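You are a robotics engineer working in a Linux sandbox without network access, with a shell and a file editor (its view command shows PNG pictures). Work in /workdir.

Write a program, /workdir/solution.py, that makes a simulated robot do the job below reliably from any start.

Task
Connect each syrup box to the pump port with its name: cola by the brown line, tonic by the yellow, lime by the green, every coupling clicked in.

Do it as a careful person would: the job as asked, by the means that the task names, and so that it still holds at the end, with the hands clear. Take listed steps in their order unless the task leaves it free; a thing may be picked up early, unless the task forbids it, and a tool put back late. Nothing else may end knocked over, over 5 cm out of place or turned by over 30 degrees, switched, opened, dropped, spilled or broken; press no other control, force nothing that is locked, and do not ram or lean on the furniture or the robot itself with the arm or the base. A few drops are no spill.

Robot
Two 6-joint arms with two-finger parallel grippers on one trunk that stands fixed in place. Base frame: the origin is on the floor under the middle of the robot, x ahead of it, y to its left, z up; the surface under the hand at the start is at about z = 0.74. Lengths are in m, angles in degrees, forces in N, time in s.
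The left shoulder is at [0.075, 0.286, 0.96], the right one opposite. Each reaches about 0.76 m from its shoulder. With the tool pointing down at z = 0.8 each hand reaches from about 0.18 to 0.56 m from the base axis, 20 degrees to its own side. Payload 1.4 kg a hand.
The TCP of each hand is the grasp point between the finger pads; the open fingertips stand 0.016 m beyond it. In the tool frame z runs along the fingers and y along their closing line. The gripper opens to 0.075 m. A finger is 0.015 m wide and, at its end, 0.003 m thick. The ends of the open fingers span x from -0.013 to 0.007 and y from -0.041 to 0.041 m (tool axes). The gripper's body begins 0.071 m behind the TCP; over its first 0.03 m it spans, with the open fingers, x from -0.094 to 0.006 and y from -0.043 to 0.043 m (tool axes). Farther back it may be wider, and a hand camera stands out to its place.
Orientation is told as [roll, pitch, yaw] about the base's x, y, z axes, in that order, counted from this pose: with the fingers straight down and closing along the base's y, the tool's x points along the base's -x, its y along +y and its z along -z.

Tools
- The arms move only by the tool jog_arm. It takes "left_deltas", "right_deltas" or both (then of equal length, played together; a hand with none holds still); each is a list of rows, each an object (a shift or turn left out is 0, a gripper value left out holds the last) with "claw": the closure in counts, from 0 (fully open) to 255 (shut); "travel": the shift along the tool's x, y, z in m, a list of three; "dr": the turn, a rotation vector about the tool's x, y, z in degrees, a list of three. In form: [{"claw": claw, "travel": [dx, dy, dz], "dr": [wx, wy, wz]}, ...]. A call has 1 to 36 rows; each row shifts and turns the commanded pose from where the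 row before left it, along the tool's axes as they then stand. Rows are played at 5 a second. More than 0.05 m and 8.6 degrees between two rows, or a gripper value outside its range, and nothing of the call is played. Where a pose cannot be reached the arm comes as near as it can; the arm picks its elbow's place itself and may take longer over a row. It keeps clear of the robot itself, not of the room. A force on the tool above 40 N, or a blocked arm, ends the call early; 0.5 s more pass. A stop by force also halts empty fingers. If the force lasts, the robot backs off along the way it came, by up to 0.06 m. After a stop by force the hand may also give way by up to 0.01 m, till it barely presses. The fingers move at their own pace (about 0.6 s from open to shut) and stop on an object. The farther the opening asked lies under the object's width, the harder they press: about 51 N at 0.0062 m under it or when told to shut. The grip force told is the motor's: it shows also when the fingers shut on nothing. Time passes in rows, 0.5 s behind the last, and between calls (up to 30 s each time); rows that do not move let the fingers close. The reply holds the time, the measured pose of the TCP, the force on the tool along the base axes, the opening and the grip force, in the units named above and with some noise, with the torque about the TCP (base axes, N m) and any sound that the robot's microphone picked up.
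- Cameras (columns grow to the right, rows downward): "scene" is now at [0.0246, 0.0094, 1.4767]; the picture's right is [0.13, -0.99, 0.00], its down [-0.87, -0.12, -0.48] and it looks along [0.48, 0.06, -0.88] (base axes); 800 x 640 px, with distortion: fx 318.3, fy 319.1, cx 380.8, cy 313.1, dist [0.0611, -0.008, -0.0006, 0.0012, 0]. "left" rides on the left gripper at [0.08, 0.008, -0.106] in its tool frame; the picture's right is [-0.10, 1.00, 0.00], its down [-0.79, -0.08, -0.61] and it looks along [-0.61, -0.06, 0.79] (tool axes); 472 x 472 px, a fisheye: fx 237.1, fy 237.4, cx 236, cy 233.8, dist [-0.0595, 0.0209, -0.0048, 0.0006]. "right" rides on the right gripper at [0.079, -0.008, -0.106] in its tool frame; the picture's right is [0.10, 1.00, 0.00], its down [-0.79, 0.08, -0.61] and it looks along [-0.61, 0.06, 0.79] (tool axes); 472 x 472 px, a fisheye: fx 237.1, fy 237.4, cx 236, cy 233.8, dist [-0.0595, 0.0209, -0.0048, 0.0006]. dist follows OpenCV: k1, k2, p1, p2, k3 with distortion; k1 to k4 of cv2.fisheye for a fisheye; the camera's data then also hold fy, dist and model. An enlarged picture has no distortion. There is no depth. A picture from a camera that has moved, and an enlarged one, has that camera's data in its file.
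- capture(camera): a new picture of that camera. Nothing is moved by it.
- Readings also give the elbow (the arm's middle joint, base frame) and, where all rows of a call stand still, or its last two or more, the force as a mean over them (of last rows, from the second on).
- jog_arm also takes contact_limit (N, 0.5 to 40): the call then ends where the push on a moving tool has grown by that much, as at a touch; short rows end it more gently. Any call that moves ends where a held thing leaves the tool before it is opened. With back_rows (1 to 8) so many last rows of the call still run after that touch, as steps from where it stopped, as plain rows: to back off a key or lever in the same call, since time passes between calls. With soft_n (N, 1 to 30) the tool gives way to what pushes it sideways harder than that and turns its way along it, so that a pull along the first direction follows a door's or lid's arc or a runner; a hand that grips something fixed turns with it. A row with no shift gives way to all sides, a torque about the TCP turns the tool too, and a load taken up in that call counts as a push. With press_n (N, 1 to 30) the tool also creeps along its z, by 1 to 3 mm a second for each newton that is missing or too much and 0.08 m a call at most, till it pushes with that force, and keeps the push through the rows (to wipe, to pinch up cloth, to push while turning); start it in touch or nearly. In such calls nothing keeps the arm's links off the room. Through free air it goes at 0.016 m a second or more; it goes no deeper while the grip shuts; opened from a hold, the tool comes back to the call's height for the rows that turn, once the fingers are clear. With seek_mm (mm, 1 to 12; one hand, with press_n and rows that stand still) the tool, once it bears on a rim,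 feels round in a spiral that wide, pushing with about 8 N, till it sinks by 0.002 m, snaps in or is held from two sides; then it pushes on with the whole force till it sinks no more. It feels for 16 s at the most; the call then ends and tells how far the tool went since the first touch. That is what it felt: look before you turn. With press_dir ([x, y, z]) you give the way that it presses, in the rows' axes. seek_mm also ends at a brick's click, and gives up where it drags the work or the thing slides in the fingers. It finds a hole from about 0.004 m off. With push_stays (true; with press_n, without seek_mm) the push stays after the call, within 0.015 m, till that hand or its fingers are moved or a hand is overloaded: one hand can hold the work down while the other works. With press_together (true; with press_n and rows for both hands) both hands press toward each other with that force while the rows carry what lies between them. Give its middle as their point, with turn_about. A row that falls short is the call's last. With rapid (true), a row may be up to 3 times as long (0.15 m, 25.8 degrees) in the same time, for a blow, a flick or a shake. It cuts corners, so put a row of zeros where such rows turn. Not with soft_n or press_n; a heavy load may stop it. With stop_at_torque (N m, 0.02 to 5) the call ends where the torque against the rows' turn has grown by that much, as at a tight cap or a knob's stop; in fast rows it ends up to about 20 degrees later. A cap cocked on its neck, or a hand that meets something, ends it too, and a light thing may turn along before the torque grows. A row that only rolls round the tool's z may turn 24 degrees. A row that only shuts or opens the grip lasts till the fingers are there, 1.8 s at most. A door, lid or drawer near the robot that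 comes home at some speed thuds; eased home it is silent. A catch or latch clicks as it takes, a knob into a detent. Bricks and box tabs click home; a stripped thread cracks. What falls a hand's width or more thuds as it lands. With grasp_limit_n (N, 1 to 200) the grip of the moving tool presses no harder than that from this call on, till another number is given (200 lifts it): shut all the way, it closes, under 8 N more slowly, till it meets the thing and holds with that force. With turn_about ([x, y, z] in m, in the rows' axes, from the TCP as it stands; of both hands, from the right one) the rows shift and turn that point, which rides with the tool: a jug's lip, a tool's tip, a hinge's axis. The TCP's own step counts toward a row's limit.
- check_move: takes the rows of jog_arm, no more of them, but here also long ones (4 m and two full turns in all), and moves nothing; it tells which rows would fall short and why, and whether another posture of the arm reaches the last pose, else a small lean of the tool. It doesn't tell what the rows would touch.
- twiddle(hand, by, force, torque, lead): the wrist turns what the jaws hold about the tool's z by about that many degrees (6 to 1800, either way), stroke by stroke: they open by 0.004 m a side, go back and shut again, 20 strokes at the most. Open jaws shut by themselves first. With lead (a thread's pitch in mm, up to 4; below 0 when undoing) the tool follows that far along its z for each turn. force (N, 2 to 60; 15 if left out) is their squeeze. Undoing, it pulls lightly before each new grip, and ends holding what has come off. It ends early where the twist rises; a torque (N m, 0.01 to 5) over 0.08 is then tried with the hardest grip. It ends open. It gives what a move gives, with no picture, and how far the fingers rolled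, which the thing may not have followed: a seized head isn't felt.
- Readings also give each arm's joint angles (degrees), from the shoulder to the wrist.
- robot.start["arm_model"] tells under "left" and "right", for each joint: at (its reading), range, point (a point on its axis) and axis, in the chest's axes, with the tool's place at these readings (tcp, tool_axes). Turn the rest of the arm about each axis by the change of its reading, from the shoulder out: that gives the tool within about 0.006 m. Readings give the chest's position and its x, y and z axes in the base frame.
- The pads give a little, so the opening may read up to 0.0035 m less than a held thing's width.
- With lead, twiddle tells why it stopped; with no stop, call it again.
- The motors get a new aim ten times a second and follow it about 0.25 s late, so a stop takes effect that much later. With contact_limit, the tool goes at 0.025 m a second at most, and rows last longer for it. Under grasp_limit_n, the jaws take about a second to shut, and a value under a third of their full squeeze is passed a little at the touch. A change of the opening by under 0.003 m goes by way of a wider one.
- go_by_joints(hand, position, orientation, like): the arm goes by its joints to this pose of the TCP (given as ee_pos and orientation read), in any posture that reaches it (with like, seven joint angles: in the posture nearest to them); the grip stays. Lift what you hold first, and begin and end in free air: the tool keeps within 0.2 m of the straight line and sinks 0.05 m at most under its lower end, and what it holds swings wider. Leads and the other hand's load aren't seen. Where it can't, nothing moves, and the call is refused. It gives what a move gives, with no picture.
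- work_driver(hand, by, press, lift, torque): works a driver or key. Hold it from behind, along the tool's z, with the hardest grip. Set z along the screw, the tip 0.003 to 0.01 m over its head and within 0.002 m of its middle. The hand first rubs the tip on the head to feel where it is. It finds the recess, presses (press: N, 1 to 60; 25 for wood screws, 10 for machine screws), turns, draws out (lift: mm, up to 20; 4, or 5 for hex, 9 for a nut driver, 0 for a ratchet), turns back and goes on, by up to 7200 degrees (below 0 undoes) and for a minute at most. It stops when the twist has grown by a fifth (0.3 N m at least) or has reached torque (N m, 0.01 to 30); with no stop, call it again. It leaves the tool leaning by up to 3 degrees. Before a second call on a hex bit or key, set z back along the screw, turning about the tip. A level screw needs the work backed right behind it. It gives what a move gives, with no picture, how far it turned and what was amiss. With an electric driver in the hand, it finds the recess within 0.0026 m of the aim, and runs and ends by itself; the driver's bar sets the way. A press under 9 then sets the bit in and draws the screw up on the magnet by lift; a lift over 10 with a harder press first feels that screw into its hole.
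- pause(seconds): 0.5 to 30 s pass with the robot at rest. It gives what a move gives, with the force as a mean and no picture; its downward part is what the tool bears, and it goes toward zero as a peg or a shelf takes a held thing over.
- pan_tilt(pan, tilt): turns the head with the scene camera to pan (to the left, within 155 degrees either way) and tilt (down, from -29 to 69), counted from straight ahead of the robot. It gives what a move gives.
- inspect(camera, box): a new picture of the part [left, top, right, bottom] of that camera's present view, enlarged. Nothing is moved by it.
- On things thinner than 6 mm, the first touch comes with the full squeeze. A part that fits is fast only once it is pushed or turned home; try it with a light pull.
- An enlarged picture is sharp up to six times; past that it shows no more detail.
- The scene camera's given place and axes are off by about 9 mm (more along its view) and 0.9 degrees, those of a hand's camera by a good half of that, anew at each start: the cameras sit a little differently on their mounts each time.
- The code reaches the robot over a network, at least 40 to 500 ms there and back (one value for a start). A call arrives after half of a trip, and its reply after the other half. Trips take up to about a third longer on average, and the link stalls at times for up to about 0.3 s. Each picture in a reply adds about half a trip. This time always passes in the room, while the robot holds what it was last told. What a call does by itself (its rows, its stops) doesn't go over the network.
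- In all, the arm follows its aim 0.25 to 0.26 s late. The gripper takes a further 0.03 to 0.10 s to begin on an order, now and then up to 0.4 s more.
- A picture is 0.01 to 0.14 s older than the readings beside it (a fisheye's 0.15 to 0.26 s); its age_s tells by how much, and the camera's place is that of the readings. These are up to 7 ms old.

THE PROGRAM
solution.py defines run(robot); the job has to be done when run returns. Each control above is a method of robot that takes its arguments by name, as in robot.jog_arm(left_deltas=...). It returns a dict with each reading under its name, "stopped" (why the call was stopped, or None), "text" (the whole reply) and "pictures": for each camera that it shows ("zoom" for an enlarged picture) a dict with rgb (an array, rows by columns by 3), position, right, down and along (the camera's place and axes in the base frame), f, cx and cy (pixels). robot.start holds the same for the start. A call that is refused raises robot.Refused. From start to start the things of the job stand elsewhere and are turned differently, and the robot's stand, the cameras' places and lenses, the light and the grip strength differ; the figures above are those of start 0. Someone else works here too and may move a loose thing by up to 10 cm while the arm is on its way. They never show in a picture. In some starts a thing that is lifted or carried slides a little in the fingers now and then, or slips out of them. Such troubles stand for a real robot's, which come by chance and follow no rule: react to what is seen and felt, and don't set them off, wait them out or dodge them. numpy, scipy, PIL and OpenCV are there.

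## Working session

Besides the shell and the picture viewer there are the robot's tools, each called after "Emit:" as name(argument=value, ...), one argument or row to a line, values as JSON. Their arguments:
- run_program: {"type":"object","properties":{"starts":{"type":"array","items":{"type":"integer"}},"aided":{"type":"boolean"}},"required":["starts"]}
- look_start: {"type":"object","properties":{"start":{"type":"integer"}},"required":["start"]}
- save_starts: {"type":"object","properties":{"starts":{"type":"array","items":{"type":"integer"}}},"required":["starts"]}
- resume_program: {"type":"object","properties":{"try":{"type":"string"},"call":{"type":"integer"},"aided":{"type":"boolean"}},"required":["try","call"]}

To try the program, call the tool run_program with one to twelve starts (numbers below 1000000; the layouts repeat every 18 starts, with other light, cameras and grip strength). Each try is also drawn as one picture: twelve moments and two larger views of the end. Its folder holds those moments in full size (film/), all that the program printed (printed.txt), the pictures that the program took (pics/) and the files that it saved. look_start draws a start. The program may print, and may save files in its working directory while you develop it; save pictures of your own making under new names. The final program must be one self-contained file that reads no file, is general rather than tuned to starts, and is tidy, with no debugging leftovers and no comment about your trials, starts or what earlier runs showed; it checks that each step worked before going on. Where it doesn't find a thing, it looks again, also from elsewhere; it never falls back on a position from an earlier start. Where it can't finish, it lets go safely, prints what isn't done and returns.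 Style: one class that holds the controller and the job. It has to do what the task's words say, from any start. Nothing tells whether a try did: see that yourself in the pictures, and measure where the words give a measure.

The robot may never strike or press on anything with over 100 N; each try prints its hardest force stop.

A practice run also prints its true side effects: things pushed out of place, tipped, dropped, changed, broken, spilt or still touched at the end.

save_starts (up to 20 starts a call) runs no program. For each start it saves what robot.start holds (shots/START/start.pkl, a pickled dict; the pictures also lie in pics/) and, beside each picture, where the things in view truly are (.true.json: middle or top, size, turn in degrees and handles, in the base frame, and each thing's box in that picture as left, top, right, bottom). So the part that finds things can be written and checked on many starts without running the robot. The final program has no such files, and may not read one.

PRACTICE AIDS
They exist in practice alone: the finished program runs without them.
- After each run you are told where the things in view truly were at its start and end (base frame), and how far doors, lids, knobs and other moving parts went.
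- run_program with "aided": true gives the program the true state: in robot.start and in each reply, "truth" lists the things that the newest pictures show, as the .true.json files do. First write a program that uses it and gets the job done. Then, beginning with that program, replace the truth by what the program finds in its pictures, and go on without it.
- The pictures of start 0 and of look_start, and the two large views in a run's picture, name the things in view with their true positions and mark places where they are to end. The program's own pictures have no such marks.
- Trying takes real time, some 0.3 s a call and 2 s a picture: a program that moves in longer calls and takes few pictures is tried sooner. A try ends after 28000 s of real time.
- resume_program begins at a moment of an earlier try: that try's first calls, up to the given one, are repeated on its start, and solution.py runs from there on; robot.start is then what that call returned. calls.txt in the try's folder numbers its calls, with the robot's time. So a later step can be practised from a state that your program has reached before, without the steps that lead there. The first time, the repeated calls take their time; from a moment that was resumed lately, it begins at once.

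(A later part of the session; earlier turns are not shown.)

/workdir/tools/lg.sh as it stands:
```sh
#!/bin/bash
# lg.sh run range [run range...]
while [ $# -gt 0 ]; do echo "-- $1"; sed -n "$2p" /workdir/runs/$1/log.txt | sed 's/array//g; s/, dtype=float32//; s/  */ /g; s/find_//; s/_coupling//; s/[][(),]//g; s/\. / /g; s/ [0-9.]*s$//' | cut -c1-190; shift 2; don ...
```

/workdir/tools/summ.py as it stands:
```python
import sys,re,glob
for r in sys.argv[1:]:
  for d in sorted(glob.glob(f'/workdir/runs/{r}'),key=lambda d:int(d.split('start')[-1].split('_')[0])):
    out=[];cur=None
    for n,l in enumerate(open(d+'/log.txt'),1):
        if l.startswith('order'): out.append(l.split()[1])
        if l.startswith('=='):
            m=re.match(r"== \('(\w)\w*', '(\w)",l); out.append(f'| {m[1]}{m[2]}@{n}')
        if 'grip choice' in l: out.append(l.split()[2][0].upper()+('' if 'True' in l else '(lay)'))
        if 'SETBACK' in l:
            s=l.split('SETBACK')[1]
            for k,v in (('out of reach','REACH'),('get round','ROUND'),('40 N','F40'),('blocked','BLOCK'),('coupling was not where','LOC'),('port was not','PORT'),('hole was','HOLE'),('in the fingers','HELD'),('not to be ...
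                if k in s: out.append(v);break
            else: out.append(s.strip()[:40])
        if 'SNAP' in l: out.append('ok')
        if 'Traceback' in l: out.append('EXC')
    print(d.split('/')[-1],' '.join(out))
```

Emit:
run_program(
  starts=[180,181,182,183,187,189,191,194,196,197],
)

```text
start 180: the program ran to its end; ended at 372 s after 194 calls; force stops 0; side effects: none; picture: runs/021_start180/film.png
truly, at the start (base frame, m): green line middle [0.434, -0.007, 0.744]; green coupling middle [0.421, 0.259, 0.749], turned 180.0 degrees; green coupling middle [0.446, -0.272, 0.749], turned 180.0 degrees; brown line middle [0.39, 0.006, 0.744]; brown coupling middle [0.381, 0.272, 0.749], turned 179.0 degrees; brown coupling middle [0.399, -0.26, 0.749], turned 179.0 degrees; yellow line middle [0.307, 0.01, 0.744]; yellow coupling middle [0.301, 0.276, 0.749], turned 178.0 degrees; yellow coupling middle [0.313, -0.256, 0.749], turned 179.0 degrees; syrup pump unit middle [0.556, -0.141, 0.794], turned -89.0 degrees; lime syrup box middle [0.571, 0.05, 0.786], turned -90.0 degrees; tonic syrup box middle [0.571, 0.155, 0.786], turned -90.0 degrees; cola syrup box middle [0.571, 0.26, 0.786], turned -90.0 degrees; teal takeaway box inner wall middle [0.405, 0.379, 0.741], turned to 0.0 degrees (shut 90.0, open 0.0); small purple bottle middle [0.35, -0.615, 0.802], turned 5.0 degrees
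truly, at the end (base frame, m): green line middle [0.357, -0.01, 0.761]; green coupling middle [0.477, 0.05, 0.782], turned -108.0 degrees; green coupling middle [0.477, -0.141, 0.782], turned -133.0 degrees; brown line middle [0.363, 0.087, 0.759]; brown coupling middle [0.477, 0.26, 0.782], turned -102.0 degrees; brown coupling middle [0.476, -0.061, 0.782], turned -119.0 degrees; yellow line middle [0.372, -0.033, 0.763]; yellow coupling middle [0.477, 0.154, 0.782], turned -60.0 degrees; yellow coupling middle [0.477, -0.22, 0.782], turned -75.0 degrees; teal takeaway box left front ear middle [0.307, 0.423, 0.741], turned to 0.0 degrees (shut 90.0, open 0.0); teal takeaway box left side middle [0.307, 0.528, 0.741], turned to 0.0 degrees (shut 90.0, open 0.0); small green bottle middle [0.265, -0.615, 0.802], turned -14.0 degrees; teal takeaway box front wall middle [0.405, 0.424, 0.741], turned to -0.0 degrees (shut 90.0, open 0.0); teal takeaway box wall top middle [0.405, 0.401, 0.741], turned to 0.0 degrees (shut 90.0, open 0.0); small purple bottle middle [0.35, -0.615, 0.802], turned 5.0 degrees; teal takeaway box middle [0.405, 0.528, 0.741], turned 0.0 degrees
truly, parts that move: teal takeaway box inner wall turns from 90 (shut) to 0 (open) degrees: 0 at the start, 0 to 0 on the way, 0 at the end; teal takeaway box left front ear turns from 90 (shut) to 0 (open) degrees: 0 at the start, 0 to 0 on the way, 0 at the end; teal takeaway box left side turns from 90 (shut) to 0 (open) degrees: 0 at the start, 0 to 0 on the way, 0 at the end; teal takeaway box front wall turns from 90 (shut) to 0 (open) degrees: -0 at the start, -0 to -0 on the way, -0 at the end; teal takeaway box wall top turns from 90 (shut) to 0 (open) degrees: 0 at the start, 0 to 0 on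 the way, 0 at the end; teal takeaway box left back ear turns from 90 (shut) to 0 (open) degrees: 0 at the start, 0 to 0 on the way, 0 at the end; teal takeaway box right front ear turns from 90 (shut) to 0 (open) degrees: 0 at the start, 0 to 0 on the way, 0 at the end
All three lines are connected and every coupling has clicked in.
attempts 6 plugged 6 t 369.8

start 181: the program ran to its end; ended at 590 s after 361 calls; force stops 0; side effects: none; picture: runs/021_start181/film.png
truly, at the start (base frame, m): green line middle [0.486, 0.083, 0.744]; green coupling middle [0.503, 0.348, 0.749], turned 174.0 degrees; green coupling middle [0.47, -0.183, 0.749], turned 173.0 degrees; brown line middle [0.428, 0.11, 0.744]; brown coupling middle [0.424, 0.376, 0.749], turned 178.0 degrees; brown coupling middle [0.432, -0.156, 0.749], turned 178.0 degrees; yellow line middle [0.357, 0.085, 0.744]; yellow coupling middle [0.341, 0.35, 0.749], turned -180.0 degrees; yellow coupling middle [0.372, -0.181, 0.749], turned -179.0 degrees; syrup pump unit middle [0.607, -0.07, 0.794], turned -96.0 degrees; lime syrup box middle [0.621, 0.15, 0.786], turned -90.0 degrees; tonic syrup box middle [0.621, 0.255, 0.786], turned -90.0 degrees; small green bottle middle [0.315, -0.515, 0.802], turned -14.0 degrees; small purple bottle middle [0.4, -0.515, 0.802], turned 5.0 degrees
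truly, at the end (base frame, m): green line middle [0.396, 0.042, 0.761]; green coupling middle [0.527, 0.15, 0.782], turned -118.0 degrees; green coupling middle [0.527, -0.077, 0.782], turned 178.0 degrees; brown line middle [0.405, 0.178, 0.752]; brown coupling middle [0.527, 0.36, 0.782], turned 61.0 degrees; brown coupling middle [0.432, -0.075, 0.749], turned -164.0 degrees; yellow line middle [0.441, 0.046, 0.765]; yellow coupling middle [0.527, 0.254, 0.782], turned -37.0 degrees; yellow coupling middle [0.527, -0.157, 0.782], turned 117.0 degrees; small green bottle middle [0.315, -0.515, 0.802], turned -14.0 degrees; small purple bottle middle [0.4, -0.515, 0.802], turned 5.0 degrees; teal takeaway box left front ear middle [0.357, 0.523, 0.741], turned to 0.0 degrees (shut 90.0, open 0.0); small blue bottle middle [0.315, -0.625, 0.802], turned -7.0 degrees; teal takeaway box left side middle [0.357, 0.628, 0.741], turned to 0.0 degrees (shut 90.0, open 0.0); teal takeaway box inner wall middle [0.455, 0.479, 0.741], turned to 0.0 degrees (shut 90.0, open 0.0); teal takeaway box wall top middle [0.455, 0.501, 0.741], turned to 0.0 degrees (shut 90.0, open 0.0)
truly, parts that move: teal takeaway box left front ear turns from 90 (shut) to 0 (open) degrees: 0 at the start, 0 to 0 on the way, 0 at the end; teal takeaway box inner wall turns from 90 (shut) to 0 (open) degrees: 0 at the start, 0 to 0 on the way, 0 at the end; teal takeaway box left side turns from 90 (shut) to 0 (open) degrees: 0 at the start, 0 to 0 on the way, 0 at the end; teal takeaway box wall top turns from 90 (shut) to 0 (open) degrees: 0 at the start, 0 to 0 on the way, 0 at the end; teal takeaway box front wall turns from 90 (shut) to 0 (open) degrees: -0 at the start, -0 to -0 on the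 way, -0 at the end; teal takeaway box left back ear turns from 90 (shut) to 0 (open) degrees: 0 at the start, 0 to 0 on the way, 0 at the end; teal takeaway box right front ear turns from 90 (shut) to 0 (open) degrees: 0 at the start, 0 to 0 on the way, 0 at the end
COLA pump: a pose was out of reach
COLA pump: a pose was out of reach
COLA pump: a pose was out of reach
COLA pump: a pose was out of reach
LIME box: the coupling was not to be seen in the fingers
COLA box: the fingers did not get round the coupling
COLA pump: the coupling was not to be seen
COLA pump: the coupling was not where it had been seen
COLA pump: the coupling was not where it had been seen
COLA pump: the coupling was not where it had been seen
COLA pump: the coupling was not to be seen
Traceback (most recent call last):
  File "solution.py", line 1257, in run
    try: m.run()
         ~~~~~^^
  File "solution.py", line 1190, in run
    self.connect(key, tries)
    ~~~~~~~~~~~~^^^^^^^^^^^^
  File "solution.py", line 1159, in connect
    self.attempt(key)
    ~~~~~~~~~~~~^^^^^
  File "solution.py", line 1250, in attempt
    if self.count > 16: raise RuntimeError('too many attempts')
                        ^^^^^^^^^^^^^^^^^^^^^^^^^^^^^^^^^^^^^^^
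RuntimeError: too many attempts

attempts 17 plugged 5 t 590.3

start 182: the program ran to its end; ended at 332 s after 207 calls; force stops 0; side effects: none; picture: runs/021_start182/film.png
truly, at the start (base frame, m): green line middle [0.429, -0.016, 0.744]; green coupling middle [0.437, 0.25, 0.749], turned 176.0 degrees; green coupling middle [0.422, -0.281, 0.749], turned 175.0 degrees; brown line middle [0.383, -0.014, 0.744]; brown coupling middle [0.386, 0.252, 0.749], turned 177.0 degrees; brown coupling middle [0.38, -0.28, 0.749], turned 176.0 degrees; yellow line middle [0.308, -0.064, 0.744]; yellow coupling middle [0.306, 0.202, 0.749], turned 177.0 degrees; yellow coupling middle [0.31, -0.33, 0.749], turned 178.0 degrees; syrup pump unit middle [0.556, -0.21, 0.794], turned -88.0 degrees; lime syrup box middle [0.571, 0.0, 0.786], turned -90.0 degrees; tonic syrup box middle [0.571, 0.105, 0.786], turned -90.0 degrees; cola syrup box middle [0.571, 0.21, 0.786], turned -90.0 degrees; teal takeaway box inner wall middle [0.405, 0.329, 0.741], turned to 0.0 degrees (shut 90.0, open 0.0); teal takeaway box left front ear middle [0.307, 0.373, 0.741], turned to 0.0 degrees (shut 90.0, open 0.0); teal takeaway box wall top middle [0.405, 0.351, 0.741], turned to 0.0 degrees (shut 90.0, open 0.0)
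truly, at the end (base frame, m): green line middle [0.347, -0.085, 0.761]; green coupling middle [0.476, 0.001, 0.782], turned -100.0 degrees; green coupling middle [0.477, -0.208, 0.782], turned 146.0 degrees; brown line middle [0.362, 0.038, 0.771]; brown coupling middle [0.477, 0.21, 0.782], turned -93.0 degrees; brown coupling middle [0.476, -0.128, 0.782], turned 133.0 degrees; yellow line middle [0.381, -0.095, 0.775]; yellow coupling middle [0.477, 0.105, 0.782], turned -92.0 degrees; yellow coupling middle [0.477, -0.288, 0.782], turned 110.0 degrees; teal takeaway box left side middle [0.307, 0.478, 0.741], turned to 0.0 degrees (shut 90.0, open 0.0); teal takeaway box left front ear middle [0.307, 0.373, 0.741], turned to 0.0 degrees (shut 90.0, open 0.0); teal takeaway box left back ear middle [0.307, 0.581, 0.741], turned to 0.0 degrees (shut 90.0, open 0.0); teal takeaway box middle [0.405, 0.478, 0.741], turned 0.0 degrees; teal takeaway box front wall middle [0.405, 0.374, 0.741], turned to -0.0 degrees (shut 90.0, open 0.0); teal takeaway box wall top middle [0.405, 0.351, 0.741], turned to 0.0 degrees (shut 90.0, open 0.0); teal takeaway box back wall middle [0.405, 0.582, 0.741], turned to -0.0 degrees (shut 90.0, open 0.0)
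truly, parts that move: teal takeaway box inner wall turns from 90 (shut) to 0 (open) degrees: 0 at the start, 0 to 0 on the way, 0 at the end; teal takeaway box left front ear turns from 90 (shut) to 0 (open) degrees: 0 at the start, 0 to 0 on the way, 0 at the end; teal takeaway box wall top turns from 90 (shut) to 0 (open) degrees: 0 at the start, 0 to 0 on the way, 0 at the end; teal takeaway box left side turns from 90 (shut) to 0 (open) degrees: 0 at the start, 0 to 0 on the way, 0 at the end; teal takeaway box left back ear turns from 90 (shut) to 0 (open) degrees: 0 at the start, 0 to 0 on the way, 0 at the end; teal takeaway box front wall turns from 90 (shut) to 0 (open) degrees: -0 at the start, -0 to -0 on the way, -0 at the end; teal takeaway box back wall turns from 90 (shut) to 0 (open) degrees: -0 at the start, -0 to -0 on the way, -0 at the end; teal takeaway box right front ear turns from 90 (shut) to 0 (open) degrees: 0 at the start, 0 to 0 on the way, 0 at the end
All three lines are connected and every coupling has clicked in.
attempts 6 plugged 6 t 331.3

start 183: the program ran to its end; ended at 334 s after 196 calls; force stops 0; side effects: none; picture: runs/021_start183/film.png
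truly, at the start (base frame, m): green line middle [0.476, 0.013, 0.744]; green coupling middle [0.473, 0.279, 0.749], turned 178.0 degrees; green coupling middle [0.478, -0.253, 0.749], turned 177.0 degrees; brown line middle [0.366, -0.009, 0.744]; brown coupling middle [0.32, 0.252, 0.749], turned -177.0 degrees; brown coupling middle [0.429, -0.267, 0.749], turned -174.0 degrees; yellow line middle [0.407, 0.041, 0.746]; yellow coupling middle [0.423, 0.305, 0.749], turned 179.0 degrees; yellow coupling middle [0.353, -0.219, 0.749], turned -106.0 degrees; syrup pump unit middle [0.594, -0.17, 0.794], turned -87.0 degrees; lime syrup box middle [0.621, 0.05, 0.786], turned -90.0 degrees; tonic syrup box middle [0.621, 0.155, 0.786], turned -90.0 degrees; teal takeaway box left front ear middle [0.357, 0.423, 0.741], turned to 0.0 degrees (shut 90.0, open 0.0); teal takeaway box inner wall middle [0.455, 0.379, 0.741], turned to 0.0 degrees (shut 90.0, open 0.0)
truly, at the end (base frame, m): green line middle [0.412, -0.043, 0.766]; green coupling middle [0.527, 0.051, 0.782], turned -92.0 degrees; green coupling middle [0.526, -0.168, 0.781], turned -175.0 degrees; brown line middle [0.421, 0.072, 0.758]; brown coupling middle [0.527, 0.26, 0.781], turned -7.0 degrees; brown coupling middle [0.526, -0.088, 0.782], turned 119.0 degrees; yellow line middle [0.43, -0.046, 0.766]; yellow coupling middle [0.527, 0.154, 0.782], turned -72.0 degrees; yellow coupling middle [0.527, -0.247, 0.782], turned -124.0 degrees; teal takeaway box left front ear middle [0.357, 0.423, 0.741], turned to 0.0 degrees (shut 90.0, open 0.0); teal takeaway box left side middle [0.357, 0.528, 0.741], turned to 0.0 degrees (shut 90.0, open 0.0); small green bottle middle [0.315, -0.615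, 0.802], turned -14.0 degrees; small purple bottle middle [0.4, -0.615, 0.802], turned 5.0 degrees; teal takeaway box left back ear middle [0.357, 0.631, 0.741], turned to 0.0 degrees (shut 90.0, open 0.0); teal takeaway box front wall middle [0.455, 0.424, 0.741], turned to -0.0 degrees (shut 90.0, open 0.0); teal takeaway box middle [0.455, 0.528, 0.741], turned 0.0 degrees
truly, parts that move: teal takeaway box left front ear turns from 90 (shut) to 0 (open) degrees: 0 at the start, 0 to 0 on the way, 0 at the end; teal takeaway box inner wall turns from 90 (shut) to 0 (open) degrees: 0 at the start, 0 to 0 on the way, 0 at the end; teal takeaway box left side turns from 90 (shut) to 0 (open) degrees: 0 at the start, 0 to 0 on the way, 0 at the end; teal takeaway box left back ear turns from 90 (shut) to 0 (open) degrees: 0 at the start, 0 to 0 on the way, 0 at the end; teal takeaway box front wall turns from 90 (shut) to 0 (open) degrees: -0 at the start, -0 to -0 on the way, -0 at the end; teal takeaway box wall top turns from 90 (shut) to 0 (open) degrees: 0 at the start, 0 to 0 on the way, 0 at the end; teal takeaway box right front ear turns from 90 (shut) to 0 (open) degrees: 0 at the start, 0 to 0 on the way, 0 at the end
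All three lines are connected and every coupling has clicked in.
attempts 6 plugged 6 t 332.4

start 187: the program ran to its end; ended at 297 s after 186 calls; force stops 0; side effects: none; picture: runs/021_start187/film.png
truly, at the start (base frame, m): green line middle [0.429, 0.061, 0.744]; green coupling middle [0.429, 0.327, 0.749], turned 177.0 degrees; green coupling middle [0.428, -0.205, 0.749], turned 177.0 degrees; brown line middle [0.385, 0.064, 0.744]; brown coupling middle [0.384, 0.33, 0.749], turned 177.0 degrees; brown coupling middle [0.386, -0.202, 0.749], turned 177.0 degrees; yellow line middle [0.301, 0.054, 0.744]; yellow coupling middle [0.321, 0.319, 0.749], turned 172.0 degrees; yellow coupling middle [0.28, -0.211, 0.749], turned 173.0 degrees; lime syrup box middle [0.571, 0.1, 0.786], turned -90.0 degrees; tonic syrup box middle [0.571, 0.205, 0.786], turned -90.0 degrees; syrup pump unit middle [0.547, -0.094, 0.794], turned -92.0 degrees; cola syrup box middle [0.571, 0.31, 0.786], turned -90.0 degrees; teal takeaway box inner wall middle [0.405, 0.429, 0.741], turned to 0.0 degrees (shut 90.0, open 0.0); teal takeaway box wall top middle [0.405, 0.451, 0.741], turned to 0.0 degrees (shut 90.0, open 0.0); teal takeaway box left front ear middle [0.307, 0.473, 0.741], turned to 0.0 degrees (shut 90.0, open 0.0)
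truly, at the end (base frame, m): green line middle [0.355, 0.035, 0.761]; green coupling middle [0.477, 0.1, 0.782], turned -108.0 degrees; green coupling middle [0.477, -0.1, 0.782], turned -171.0 degrees; brown line middle [0.365, 0.128, 0.759]; brown coupling middle [0.477, 0.31, 0.782], turned -66.0 degrees; brown coupling middle [0.476, -0.021, 0.782], turned 131.0 degrees; yellow line middle [0.377, 0.011, 0.772]; yellow coupling middle [0.477, 0.205, 0.782], turned -84.0 degrees; yellow coupling middle [0.476, -0.179, 0.782], turned 19.0 degrees; small green bottle middle [0.265, -0.565, 0.802], turned -14.0 degrees; teal takeaway box left front ear middle [0.307, 0.473, 0.741], turned to 0.0 degrees (shut 90.0, open 0.0); small purple bottle middle [0.35, -0.565, 0.802], turned 5.0 degrees; teal takeaway box left side middle [0.307, 0.578, 0.741], turned to 0.0 degrees (shut 90.0, open 0.0); teal takeaway box wall top middle [0.405, 0.451, 0.741], turned to 0.0 degrees (shut 90.0, open 0.0); teal takeaway box front wall middle [0.405, 0.474, 0.741], turned to -0.0 degrees (shut 90.0, open 0.0); teal takeaway box inner wall middle [0.405, 0.429, 0.741], turned to 0.0 degrees (shut 90.0, open 0.0)
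truly, parts that move: teal takeaway box inner wall turns from 90 (shut) to 0 (open) degrees: 0 at the start, 0 to 0 on the way, 0 at the end; teal takeaway box wall top turns from 90 (shut) to 0 (open) degrees: 0 at the start, 0 to 0 on the way, 0 at the end; teal takeaway box left front ear turns from 90 (shut) to 0 (open) degrees: 0 at the start, 0 to 0 on the way, 0 at the end; teal takeaway box left side turns from 90 (shut) to 0 (open) degrees: 0 at the start, 0 to 0 on the way, 0 at the end; teal takeaway box front wall turns from 90 (shut) to 0 (open) degrees: -0 at the start, -0 to -0 on the way, -0 at the end; teal takeaway box left back ear turns from 90 (shut) to 0 (open) degrees: 0 at the start, 0 to 0 on the way, 0 at the end; teal takeaway box right front ear turns from 90 (shut) to 0 (open) degrees: 0 at the start, 0 to 0 on the way, 0 at the end
All three lines are connected and every coupling has clicked in.
attempts 6 plugged 6 t 296.3

start 189: the program ran to its end; ended at 1048 s after 495 calls; force stops 1, the hardest at 40 N; side effects: none; picture: runs/021_start189/film.png
truly, at the start (base frame, m): green line middle [0.447, 0.146, 0.744]; green coupling middle [0.453, 0.412, 0.749], turned 176.0 degrees; green coupling middle [0.441, -0.12, 0.749], turned 176.0 degrees; brown line middle [0.387, 0.18, 0.744]; brown coupling middle [0.375, 0.446, 0.749], turned 180.0 degrees; brown coupling middle [0.4, -0.086, 0.749], turned 180.0 degrees; yellow line middle [0.339, 0.169, 0.744]; yellow coupling middle [0.336, 0.435, 0.749], turned 177.0 degrees; yellow coupling middle [0.341, -0.097, 0.749], turned 178.0 degrees; lime syrup box middle [0.571, 0.2, 0.786], turned -90.0 degrees; tonic syrup box middle [0.571, 0.305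, 0.786], turned -90.0 degrees; syrup pump unit middle [0.554, -0.003, 0.794], turned -92.0 degrees; cola syrup box middle [0.571, 0.41, 0.786], turned -90.0 degrees; small green bottle middle [0.265, -0.465, 0.802], turned -14.0 degrees
truly, at the end (base frame, m): green line middle [0.376, 0.17, 0.755]; green coupling middle [0.446, 0.408, 0.749], turned -65.0 degrees; green coupling middle [0.476, -0.007, 0.781], turned 178.0 degrees; brown line middle [0.384, 0.22, 0.752]; brown coupling middle [0.477, 0.41, 0.782], turned 71.0 degrees; brown coupling middle [0.407, -0.039, 0.749], turned -177.0 degrees; yellow line middle [0.38, 0.107, 0.764]; yellow coupling middle [0.477, 0.304, 0.782], turned -69.0 degrees; yellow coupling middle [0.476, -0.087, 0.782], turned 180.0 degrees; small green bottle middle [0.265, -0.465, 0.802], turned -14.0 degrees; small purple bottle middle [0.35, -0.465, 0.802], turned 5.0 degrees; small blue bottle middle [0.265, -0.575, 0.802], turned -7.0 degrees; small orange bottle middle [0.35, -0.575, 0.802], turned 9.0 degrees; teal takeaway box left front ear middle [0.308, 0.574, 0.741], turned to 0.0 degrees (shut 90.0, open 0.0); teal takeaway box inner wall middle [0.406, 0.53, 0.741], turned to 0.0 degrees (shut 90.0, open 0.0); teal takeaway box wall top middle [0.406, 0.552, 0.741], turned to 0.0 degrees (shut 90.0, open 0.0)
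truly, parts that move: teal takeaway box left front ear turns from 90 (shut) to 0 (open) degrees: 0 at the start, 0 to 0 on the way, 0 at the end; teal takeaway box inner wall turns from 90 (shut) to 0 (open) degrees: 0 at the start, 0 to 0 on the way, 0 at the end; teal takeaway box wall top turns from 90 (shut) to 0 (open) degrees: 0 at the start, 0 to 0 on the way, 0 at the end; teal takeaway box front wall turns from 90 (shut) to 0 (open) degrees: -0 at the start, -0 to -0 on the way, -0 at the end; teal takeaway box left side turns from 90 (shut) to 0 (open) degrees: 0 at the start, 0 to 0 on the way, -0 at the end; teal takeaway box right front ear turns from 90 (shut) to 0 (open) degrees: 0 at the start, 0 to 0 on the way, 0 at the end
COLA pump: the coupling did not click in
COLA pump: the coupling did not click in
COLA pump: the coupling did not click in
COLA pump: the coupling did not click in
LIME pump: stopped in row 3 (left hand): the force on the tool passed its limit at 40 N (the readings are from after the stop); the commanded pose is now the measured one
LIME box: the fingers did not get round the coupling
LIME box: the coupling lay out of reach
LIME box: the coupling lay out of reach
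LIME box: the coupling lay out of reach
TONIC box: the fingers did not get round the coupling
COLA pump: the coupling was not where it had been seen
COLA pump: the coupling was not where it had been seen
Traceback (most recent call last):
  File "solution.py", line 1257, in run
    try: m.run()
         ~~~~~^^
  File "solution.py", line 1190, in run
    self.connect(key, tries)
    ~~~~~~~~~~~~^^^^^^^^^^^^
  File "solution.py", line 1159, in connect
    self.attempt(key)
    ~~~~~~~~~~~~^^^^^
  File "solution.py", line 1250, in attempt
    if self.count > 16: raise RuntimeError('too many attempts')
                        ^^^^^^^^^^^^^^^^^^^^^^^^^^^^^^^^^^^^^^^
RuntimeError: too many attempts

attempts 17 plugged 4 t 1047.6

start 191: the program ran to its end; ended at 339 s after 272 calls; force stops 0; side effects: none; picture: runs/021_start191/film.png
truly, at the start (base frame, m): green line middle [0.497, 0.038, 0.744]; green coupling middle [0.513, 0.304, 0.749], turned 174.0 degrees; green coupling middle [0.482, -0.227, 0.749], turned 174.0 degrees; brown line middle [0.445, 0.013, 0.744]; brown coupling middle [0.447, 0.28, 0.749], turned 177.0 degrees; brown coupling middle [0.444, -0.252, 0.749], turned 176.0 degrees; yellow line middle [0.357, 0.026, 0.744]; yellow coupling middle [0.381, 0.291, 0.749], turned 172.0 degrees; yellow coupling middle [0.332, -0.239, 0.749], turned 172.0 degrees; small green bottle middle [0.315, -0.615, 0.802], turned -14.0 degrees; small purple bottle middle [0.4, -0.615, 0.802], turned 5.0 degrees; small blue bottle middle [0.315, -0.725, 0.802], turned -7.0 degrees; small orange bottle middle [0.4, -0.725, 0.802], turned 9.0 degrees; lime syrup box middle [0.621, 0.05, 0.786], turned -90.0 degrees; tonic syrup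 box middle [0.621, 0.155, 0.786], turned -90.0 degrees
truly, at the end (base frame, m): green line middle [0.44, 0.028, 0.75]; green coupling middle [0.532, 0.264, 0.749], turned 9.0 degrees; green coupling middle [0.512, -0.167, 0.782], turned -158.0 degrees; brown line middle [0.414, 0.091, 0.76]; brown coupling middle [0.527, 0.26, 0.782], turned -125.0 degrees; brown coupling middle [0.522, -0.087, 0.782], turned 134.0 degrees; yellow line middle [0.421, -0.042, 0.765]; yellow coupling middle [0.527, 0.154, 0.781], turned 21.0 degrees; yellow coupling middle [0.503, -0.246, 0.782], turned 165.0 degrees; teal takeaway box left front ear middle [0.357, 0.423, 0.741], turned to 0.0 degrees (shut 90.0, open 0.0); teal takeaway box left side middle [0.357, 0.528, 0.741], turned to 0.0 degrees (shut 90.0, open 0.0); small green bottle middle [0.315, -0.615, 0.802], turned -14.0 degrees; small purple bottle middle [0.4, -0.615, 0.802], turned 5.0 degrees; teal takeaway box front wall middle [0.455, 0.424, 0.741], turned to -0.0 degrees (shut 90.0, open 0.0); teal takeaway box wall top middle [0.455, 0.401, 0.741], turned to 0.0 degrees (shut 90.0, open 0.0); teal takeaway box left back ear middle [0.357, 0.631, 0.741], turned to 0.0 degrees (shut 90.0, open 0.0)
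truly, parts that move: teal takeaway box left front ear turns from 90 (shut) to 0 (open) degrees: 0 at the start, 0 to 0 on the way, 0 at the end; teal takeaway box left side turns from 90 (shut) to 0 (open) degrees: 0 at the start, 0 to 0 on the way, 0 at the end; teal takeaway box front wall turns from 90 (shut) to 0 (open) degrees: -0 at the start, -0 to -0 on the way, -0 at the end; teal takeaway box wall top turns from 90 (shut) to 0 (open) degrees: 0 at the start, 0 to 0 on the way, 0 at the end; teal takeaway box left back ear turns from 90 (shut) to 0 (open) degrees: 0 at the start, 0 to 0 on the way, 0 at the end; teal takeaway box inner wall turns from 90 (shut) to 0 (open) degrees: 0 at the start, 0 to 0 on the way, 0 at the end; teal takeaway box right front ear turns from 90 (shut) to 0 (open) degrees: 0 at the start, 0 to 0 on the way, 0 at the end
LIME box: the coupling lay out of reach
LIME box: the coupling lay out of reach
LIME box: the coupling lay out of reach
LIME box: the coupling lay out of reach
LIME box: the coupling was not to be seen
LIME box: the coupling was not to be seen
LIME box: the coupling was not to be seen
LIME box: the coupling was not to be seen
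LIME box: the coupling was not to be seen
LIME box: the coupling was not to be seen
Not done: the green line is not connected to the LIME box port.
attempts 15 plugged 5 t 337.4

start 194: the program ran to its end; ended at 448 s after 240 calls; force stops 0; side effects: none; picture: runs/021_start194/film.png
truly, at the start (base frame, m): green line middle [0.482, -0.01, 0.744]; green coupling middle [0.482, 0.256, 0.749], turned 178.0 degrees; green coupling middle [0.482, -0.276, 0.749], turned 177.0 degrees; brown line middle [0.435, 0.006, 0.744]; brown coupling middle [0.444, 0.272, 0.749], turned 175.0 degrees; brown coupling middle [0.426, -0.259, 0.749], turned 175.0 degrees; yellow line middle [0.349, -0.006, 0.744]; yellow coupling middle [0.377, 0.258, 0.749], turned 171.0 degrees; yellow coupling middle [0.321, -0.271, 0.749], turned 171.0 degrees; syrup pump unit middle [0.593, -0.162, 0.794], turned -89.0 degrees; teal takeaway box left front ear middle [0.357, 0.423, 0.741], turned to 0.0 degrees (shut 90.0, open 0.0); teal takeaway box inner wall middle [0.455, 0.379, 0.741], turned to 0.0 degrees (shut 90.0, open 0.0); lime syrup box middle [0.621, 0.05, 0.786], turned -90.0 degrees; tonic syrup box middle [0.621, 0.155, 0.786], turned -90.0 degrees; teal takeaway box wall top middle [0.455, 0.401, 0.741], turned to 0.0 degrees (shut 90.0, open 0.0)
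truly, at the end (base frame, m): green line middle [0.408, -0.024, 0.762]; green coupling middle [0.527, 0.05, 0.782], turned -120.0 degrees; green coupling middle [0.527, -0.162, 0.782], turned -162.0 degrees; brown line middle [0.421, 0.074, 0.759]; brown coupling middle [0.527, 0.259, 0.782], turned -112.0 degrees; brown coupling middle [0.526, -0.082, 0.782], turned 120.0 degrees; yellow line middle [0.428, -0.043, 0.763]; yellow coupling middle [0.527, 0.154, 0.782], turned -57.0 degrees; yellow coupling middle [0.526, -0.24, 0.782], turned -117.0 degrees; teal takeaway box left front ear middle [0.357, 0.423, 0.741], turned to 0.0 degrees (shut 90.0, open 0.0); teal takeaway box left side middle [0.357, 0.528, 0.741], turned to 0.0 degrees (shut 90.0, open 0.0); small green bottle middle [0.315, -0.615, 0.802], turned -14.0 degrees; small purple bottle middle [0.4, -0.615, 0.802], turned 5.0 degrees; teal takeaway box front wall middle [0.455, 0.424, 0.741], turned to -0.0 degrees (shut 90.0, open 0.0); teal takeaway box wall top middle [0.455, 0.401, 0.741], turned to 0.0 degrees (shut 90.0, open 0.0); teal takeaway box inner wall middle [0.455, 0.379, 0.741], turned to 0.0 degrees (shut 90.0, open 0.0)
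truly, parts that move: teal takeaway box left front ear turns from 90 (shut) to 0 (open) degrees: 0 at the start, 0 to 0 on the way, 0 at the end; teal takeaway box inner wall turns from 90 (shut) to 0 (open) degrees: 0 at the start, 0 to 0 on the way, 0 at the end; teal takeaway box wall top turns from 90 (shut) to 0 (open) degrees: 0 at the start, 0 to 0 on the way, 0 at the end; teal takeaway box left side turns from 90 (shut) to 0 (open) degrees: 0 at the start, 0 to 0 on the way, 0 at the end; teal takeaway box front wall turns from 90 (shut) to 0 (open) degrees: -0 at the start, -0 to -0 on the way, -0 at the end; teal takeaway box left back ear turns from 90 (shut) to 0 (open) degrees: 0 at the start, 0 to 0 on the way, 0 at the end; teal takeaway box right front ear turns from 90 (shut) to 0 (open) degrees: 0 at the start, 0 to 0 on the way, 0 at the end
TONIC pump: the fingers did not get round the coupling
All three lines are connected and every coupling has clicked in.
attempts 7 plugged 6 t 445.8

start 196: the program ran to its end; ended at 491 s after 299 calls; force stops 0; side effects: none; picture: runs/021_start196/film.png
truly, at the start (base frame, m): green line middle [0.482, 0.14, 0.744]; green coupling middle [0.482, 0.406, 0.749], turned 178.0 degrees; green coupling middle [0.482, -0.126, 0.749], turned 177.0 degrees; brown line middle [0.444, 0.162, 0.744]; brown coupling middle [0.445, 0.428, 0.749], turned 177.0 degrees; brown coupling middle [0.444, -0.104, 0.749], turned 177.0 degrees; yellow line middle [0.363, 0.161, 0.744]; yellow coupling middle [0.345, 0.426, 0.749], turned -179.0 degrees; yellow coupling middle [0.381, -0.104, 0.749], turned -179.0 degrees; small green bottle middle [0.315, -0.465, 0.802], turned -14.0 degrees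; small purple bottle middle [0.4, -0.465, 0.802], turned 5.0 degrees; small blue bottle middle [0.315, -0.575, 0.802], turned -7.0 degrees; small orange bottle middle [0.4, -0.575, 0.802], turned 9.0 degrees; lime syrup box middle [0.621, 0.2, 0.786], turned -90.0 degrees; tonic syrup box middle [0.621, 0.305, 0.786], turned -90.0 degrees; bitters stand middle [0.615, -0.505, 0.76], turned 0.0 degrees
truly, at the end (base frame, m): green line middle [0.395, 0.117, 0.768]; green coupling middle [0.527, 0.2, 0.782], turned -91.0 degrees; green coupling middle [0.527, -0.003, 0.782], turned -90.0 degrees; brown line middle [0.41, 0.24, 0.773]; brown coupling middle [0.527, 0.41, 0.782], turned -85.0 degrees; brown coupling middle [0.526, 0.077, 0.782], turned -173.0 degrees; yellow line middle [0.428, 0.109, 0.777]; yellow coupling middle [0.527, 0.305, 0.782], turned -95.0 degrees; yellow coupling middle [0.527, -0.083, 0.782], turned -89.0 degrees; small green bottle middle [0.315, -0.465, 0.802], turned -14.0 degrees; small purple bottle middle [0.4, -0.465, 0.802], turned 5.0 degrees; small blue bottle middle [0.315, -0.575, 0.802], turned -7.0 degrees; teal takeaway box left front ear middle [0.357, 0.573, 0.741], turned to 0.0 degrees (shut 90.0, open 0.0); small orange bottle middle [0.4, -0.575, 0.802], turned 9.0 degrees; teal takeaway box inner wall middle [0.455, 0.529, 0.741], turned to 0.0 degrees (shut 90.0, open 0.0); teal takeaway box wall top middle [0.455, 0.552, 0.741], turned to -0.0 degrees (shut 90.0, open 0.0)
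truly, parts that move: teal takeaway box left front ear turns from 90 (shut) to 0 (open) degrees: 0 at the start, 0 to 0 on the way, 0 at the end; teal takeaway box inner wall turns from 90 (shut) to 0 (open) degrees: 0 at the start, 0 to 0 on the way, 0 at the end; teal takeaway box wall top turns from 90 (shut) to 0 (open) degrees: 0 at the start, 0 to 0 on the way, -0 at the end; teal takeaway box front wall turns from 90 (shut) to 0 (open) degrees: -0 at the start, -0 to -0 on the way, -0 at the end; teal takeaway box left side turns from 90 (shut) to 0 (open) degrees: 0 at the start, 0 to 0 on the way, 0 at the end; teal takeaway box right front ear turns from 90 (shut) to 0 (open) degrees: 0 at the start, 0 to 0 on the way, 0 at the end
LIME pump: the coupling did not click in
All three lines are connected and every coupling has clicked in.
attempts 7 plugged 6 t 489.8

start 197: the program ran to its end; ended at 622 s after 392 calls; force stops 1, the hardest at 40 N; side effects: none; picture: runs/021_start197/film.png
truly, at the start (base frame, m): green line middle [0.449, 0.088, 0.744]; green coupling middle [0.452, 0.354, 0.749], turned 177.0 degrees; green coupling middle [0.445, -0.178, 0.749], turned 176.0 degrees; brown line middle [0.342, 0.028, 0.744]; brown coupling middle [0.405, 0.286, 0.749], turned 168.0 degrees; brown coupling middle [0.282, -0.231, 0.749], turned 169.0 degrees; yellow line middle [0.301, 0.054, 0.746]; yellow coupling middle [0.312, 0.308, 0.749], turned 157.0 degrees; yellow coupling middle [0.399, -0.185, 0.749], turned -53.0 degrees; syrup pump unit middle [0.554, -0.121, 0.794], turned -89.0 degrees; lime syrup box middle [0.571, 0.1, 0.786], turned -90.0 degrees; tonic syrup box middle [0.571, 0.205, 0.786],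 turned -90.0 degrees; small green bottle middle [0.265, -0.565, 0.802], turned -14.0 degrees; small purple bottle middle [0.35, -0.565, 0.802], turned 5.0 degrees
truly, at the end (base frame, m): green line middle [0.391, 0.037, 0.744]; green coupling middle [0.422, 0.293, 0.749], turned 154.0 degrees; green coupling middle [0.433, -0.222, 0.749], turned -165.0 degrees; brown line middle [0.338, 0.029, 0.744]; brown coupling middle [0.387, 0.29, 0.749], turned 168.0 degrees; brown coupling middle [0.282, -0.231, 0.749], turned 163.0 degrees; yellow line middle [0.289, 0.053, 0.746]; yellow coupling middle [0.263, 0.309, 0.749], turned 168.0 degrees; yellow coupling middle [0.385, -0.192, 0.749], turned -56.0 degrees; small green bottle middle [0.265, -0.565, 0.802], turned -14.0 degrees; teal takeaway box left front ear middle [0.307, 0.473, 0.741], turned to 0.0 degrees (shut 90.0, open 0.0); small purple bottle middle [0.35, -0.565, 0.802], turned 5.0 degrees; teal takeaway box left side middle [0.307, 0.578, 0.741], turned to 0.0 degrees (shut 90.0, open 0.0); teal takeaway box wall top middle [0.405, 0.451, 0.741], turned to 0.0 degrees (shut 90.0, open 0.0); teal takeaway box front wall middle [0.405, 0.474, 0.741], turned to -0.0 degrees (shut 90.0, open 0.0); teal takeaway box inner wall middle [0.405, 0.429, 0.741], turned to 0.0 degrees (shut 90.0, open 0.0)
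truly, parts that move: teal takeaway box left front ear turns from 90 (shut) to 0 (open) degrees: 0 at the start, 0 to 0 on the way, 0 at the end; teal takeaway box left side turns from 90 (shut) to 0 (open) degrees: 0 at the start, 0 to 0 on the way, 0 at the end; teal takeaway box wall top turns from 90 (shut) to 0 (open) degrees: 0 at the start, 0 to 0 on the way, 0 at the end; teal takeaway box front wall turns from 90 (shut) to 0 (open) degrees: -0 at the start, -0 to -0 on the way, -0 at the end; teal takeaway box inner wall turns from 90 (shut) to 0 (open) degrees: 0 at the start, 0 to 0 on the way, 0 at the end; teal takeaway box left back ear turns from 90 (shut) to 0 (open) degrees: 0 at the start, 0 to 0 on the way, 0 at the end; teal takeaway box right front ear turns from 90 (shut) to 0 (open) degrees: 0 at the start, 0 to 0 on the way, 0 at the end
COLA pump: a pose was out of reach
COLA pump: a pose was out of reach
COLA pump: a pose was out of reach
COLA pump: a pose was out of reach
LIME pump: the hole was not to be seen
LIME pump: the hole was not to be seen
LIME pump: the hole was not to be seen
LIME pump: the hole was not to be seen
LIME box: the hole was not to be seen
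LIME box: the hole was not to be seen
LIME box: the hole was not to be seen
LIME box: the hole was not to be seen
TONIC box: the hole was not to be seen
TONIC box: stopped in row 3 (left hand): the force on the tool passed its limit at 40 N (the readings are from after the stop); the commanded pose is now the measured one
TONIC box: the hole was not to be seen
TONIC box: the hole was not to be seen
Traceback (most recent call last):
  File "solution.py", line 1257, in run
    try: m.run()
         ~~~~~^^
  File "solution.py", line 1190, in run
    self.connect(key, tries)
    ~~~~~~~~~~~~^^^^^^^^^^^^
  File "solution.py", line 1159, in connect
    self.attempt(key)
    ~~~~~~~~~~~~^^^^^
  File "solution.py", line 1250, in attempt
    if self.count > 16: raise RuntimeError('too many attempts')
                        ^^^^^^^^^^^^^^^^^^^^^^^^^^^^^^^^^^^^^^^
RuntimeError: too many attempts

attempts 17 plugged 0 t 621.6
```

```bash
cd /workdir; python3 tools/summ.py '021_*'; tools/lg.sh 021_start181 1,32 021_start197 1,22
```

```text
021_start180 | pC@3 R ok | pL@41 R ok | bL@82 L ok | bT@112 L ok | pT@141 R ok | bC@174 L ok
021_start181 | pC@3 L REACH | pC@23 L REACH | pC@29 L REACH | pC@35 L REACH | pL@41 R ok | bL@103 L HELD | bL@129 L ok | bT@166 L ok | pT@199 R ok | bC@233 L ROUND | bC@251 L ok | pC@286 UNSEEN | pC@294 R LOC | pC@307 R LOC | pC@320 R LOC | pC@331 UNSEEN | pC@339 EXC
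021_start182 | pC@3 R ok | pL@37 R ok | bL@83 L ok | bT@113 L ok | pT@154 R ok | bC@188 L ok
021_start183 | pC@3 R ok | pL@37 R ok | bL@70 L ok | bT@104 L ok | pT@137 R ok | bC@166 L ok
021_start187 | pC@3 R ok | pL@33 R ok | bL@62 L ok | bT@96 L ok | pT@129 R ok | bC@158 L ok
021_start189 | pC@3 L NOCLICK | pC@86 L NOCLICK | pC@154 L NOCLICK | pC@223 L NOCLICK | pL@292 L F40 | pL@307 R ok | bL@357 L ROUND | bL@375 REACH | bL@380 REACH | bL@385 REACH | bT@390 L ROUND | bT@408 L ok | pT@466 R ok | bC@499 L ok | pC@534 L LOC | pC@547 L LOC | pC@563 EXC
021_start191 | pC@3 R ok | pL@41 R ok | bL@74 REACH | bL@79 REACH | bL@84 REACH | bL@89 REACH | bT@94 L ok | pT@124 R ok | bC@157 L ok | bL@188 UNSEEN | bL@196 UNSEEN | bL@204 UNSEEN | bL@214 UNSEEN | bL@222 UNSEEN | bL@230 UNSEEN
021_start194 | pC@3 R ok | pL@33 R ok | bL@85 L ok | bT@117 L ok | pT@161 R ROUND | pT@179 R ok | bC@212 L ok
021_start196 | pC@3 L ok | pL@37 R NOCLICK | pL@123 R ok | bL@172 L ok | bT@205 L ok | pT@238 R ok | bC@267 L ok
021_start197 | pC@3 L REACH | pC@10 L REACH | pC@16 L REACH | pC@22 L REACH | pL@28 R HOLE | pL@68 R HOLE | pL@107 R HOLE | pL@142 R HOLE | bL@181 L HOLE | bL@220 L HOLE | bL@259 L HOLE | bL@298 L HOLE | bT@337 L HOLE | bT@376 L F40 | bT@389 L HOLE | bT@428 L HOLE | pT@467 EXC
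-- 021_start181
 #0 ports 'bL' 0.91 0.525 0.145 'bT' 0.92 0.523 0.249 'bC' 0.89 0.522 0.352 'pC' 0.93 0.521 0.016
 #1 ports 'pC' 0.93 0.521 0.016 'pL' 0.88 0.513 -0.062 'pT' 0.92 0.506 -0.141
== 'pump' 'COLA' t 6.2
 #2 ports 'bL' 0.91 0.525 0.145 'bT' 0.92 0.523 0.249 'bC' 0.89 0.522 0.352 'pC' 0.93 0.521 0.016
 #3 ports 'pC' 0.92 0.521 0.016 'pL' 0.88 0.513 -0.062 'pT' 0.92 0.506 -0.141
 #4 couplings 0.83 0.406 0.368 96 0.73 0.423 -0.157 -90 0.3 0.418 -0.109 84
 grip choice left rpy  -0 -30 8 w 0.037 True room 30 clutter 0.09 margin 51
 #5 fingers  0.4 -4.1 0.8 0  -0.1 0  0.69 0.67
 reach err 4.1 3 9.5 miss  0.3 0.8 0.6 -0.8 -0.8 -0.2 lag  0 0.4 0.3 -0.4 -0 0  t 23.5
 #6 lying 0.04  2.1 16  -7.4 0.5 -1.1 -0.8 0.59 0.84
 reach err -3 3.8 -8.5 miss -0 -0.1 -1.5 0.5 -0.2 0.2 lag -0 0.4 -0.5 -0.1 -0.1 0.1 t 28.1
 #7 lying 0.008 -0.5 1.4 2.7 -0.4 1.2 0.2 0.52 0.84
 reach err -1.4 -0.3 0.8 miss -0 0.8 -1.4 0.9 0.3 -0.1 lag -0 0.8 -1.2 0.3 0 0.1 t 30.5
 #8 lying 0.008 1.3 1.1 2.1 0.3 0.2 0.3 0.46 0.72
 reach err  1.8 -2.5 1.3 miss -0.1 -0.3 0.7 0.2 -0.3 -0.1 lag -0 0.6 -0.8 0.4 -0.1 0.1 t 32.8
 #9 lying 0.008  1  -1.6 -0  -0.1 0.2 -0.3 0.49 0.77
 reach err  1.6 -0.6 2  miss  0.1 0.1 0.2 0 -0 -0  lag -0 0.6 -0.8 0.4 -0.1 0.1 t 35.0
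 #10 lying 0.008 -1  -2.2 -0.2 -0.6 0.1 -0.1 0.47 0.78
 reach err  0.2 -0.3 1.5 miss  0.1 0.2 -0.2 0.1 0.2 0  lag -0 0.6 -0.8 0.5 -0.1 0.1 t 37.3
 #11 lying 0.008 -0.1 -0.5 -0.7 -0  -0  -0  0.44 0.73
 grip 0.0168 57.9
 SETBACK a pose was out of reach t 40.4
== 'pump' 'COLA' t 45.2
 #12 ports 'bL' 0.91 0.525 0.145 'bT' 0.92 0.523 0.249 'bC' 0.89 0.522 0.352 'pC' 0.91 0.521 0.016
 #13 ports 'pC' 0.92 0.521 0.016 'pL' 0.88 0.513 -0.062 'pT' 0.92 0.506 -0.141
 #14 couplings 0.84 0.406 0.368 96 0.74 0.418 -0.157 -84 0.32 0.414 -0.112 84
 grip choice left rpy  0 -30 -8 w 0.037 True room 34 clutter 0.07 margin 47
 SETBACK a pose was out of reach t 45.2
== 'pump' 'COLA' t 53.2
 #15 ports 'bL' 0.91 0.525 0.145 'bT' 0.92 0.523 0.249 'bC' 0.89 0.522 0.352 'pC' 0.93 0.521 0.016
 #16 ports 'pC' 0.92 0.521 0.016 'pL' 0.88 0.513 -0.062 'pT' 0.92 0.506 -0.141
 #17 couplings 0.83 0.406 0.368 96 0.74 0.418 -0.157 -84 0.33 0.414 -0.112 84
-- 021_start197
 #0 ports 'bL' 0.9 0.492 0.094 'bT' 0.88 0.491 0.201 'bC' 0.9 0.49 0.307
 #1 ports 'bL' 0.9 0.492 0.094 'pT' 0.86 0.48 -0.214 'pL' 0.86 0.478 -0.133 'pC' 0.86 0.475 -0.051
== 'pump' 'COLA' t 5.6
 #2 ports 'bL' 0.9 0.492 0.094 'bT' 0.88 0.491 0.201 'bC' 0.9 0.49 0.307
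 #3 ports 'bL' 0.9 0.492 0.094 'pT' 0.86 0.48 -0.214 'pL' 0.86 0.478 -0.133 'pC' 0.87 0.475 -0.051
 #4 couplings 0.99 0.283 -0.242 -102 0.97 0.403 0.283 78 0.23 0.309 -0.095 -131
 grip choice left rpy  0 -30 0 w 0.034 True room 126 clutter 0.04 margin 47
 #5 fingers  -3.7 -2.8 -10.6 -0  -0  -0  0.66 0.71
 SETBACK a pose was out of reach t 16.8
== 'pump' 'COLA' t 18.6
 #6 ports 'bL' 0.89 0.492 0.094 'bT' 0.88 0.491 0.201 'bC' 0.9 0.49 0.307
 #7 ports 'bL' 0.9 0.492 0.094 'pT' 0.86 0.48 -0.214 'pL' 0.86 0.478 -0.133 'pC' 0.87 0.475 -0.051
 #8 couplings 0.99 0.283 -0.242 -102 0.98 0.403 0.283 78 0.24 0.309 -0.095 -131
 grip choice left rpy  0 -30 0 w 0.034 True room 126 clutter 0.05 margin 47
 SETBACK a pose was out of reach t 18.6
== 'pump' 'COLA' t 25.0
 #9 ports 'bL' 0.9 0.492 0.094 'bT' 0.88 0.491 0.201 'bC' 0.89 0.49 0.306
 #10 ports 'bL' 0.9 0.492 0.094 'pT' 0.86 0.48 -0.214 'pL' 0.86 0.478 -0.133 'pC' 0.87 0.475 -0.051
 #11 couplings 0.99 0.283 -0.242 -102 0.98 0.403 0.283 78 0.24 0.309 -0.095 -131
 grip choice left rpy  0 -30 0 w 0.034 True room 126 clutter 0.04 margin 47
 SETBACK a pose was out of reach t 25.0
== 'pump' 'COLA' t 32.4
```

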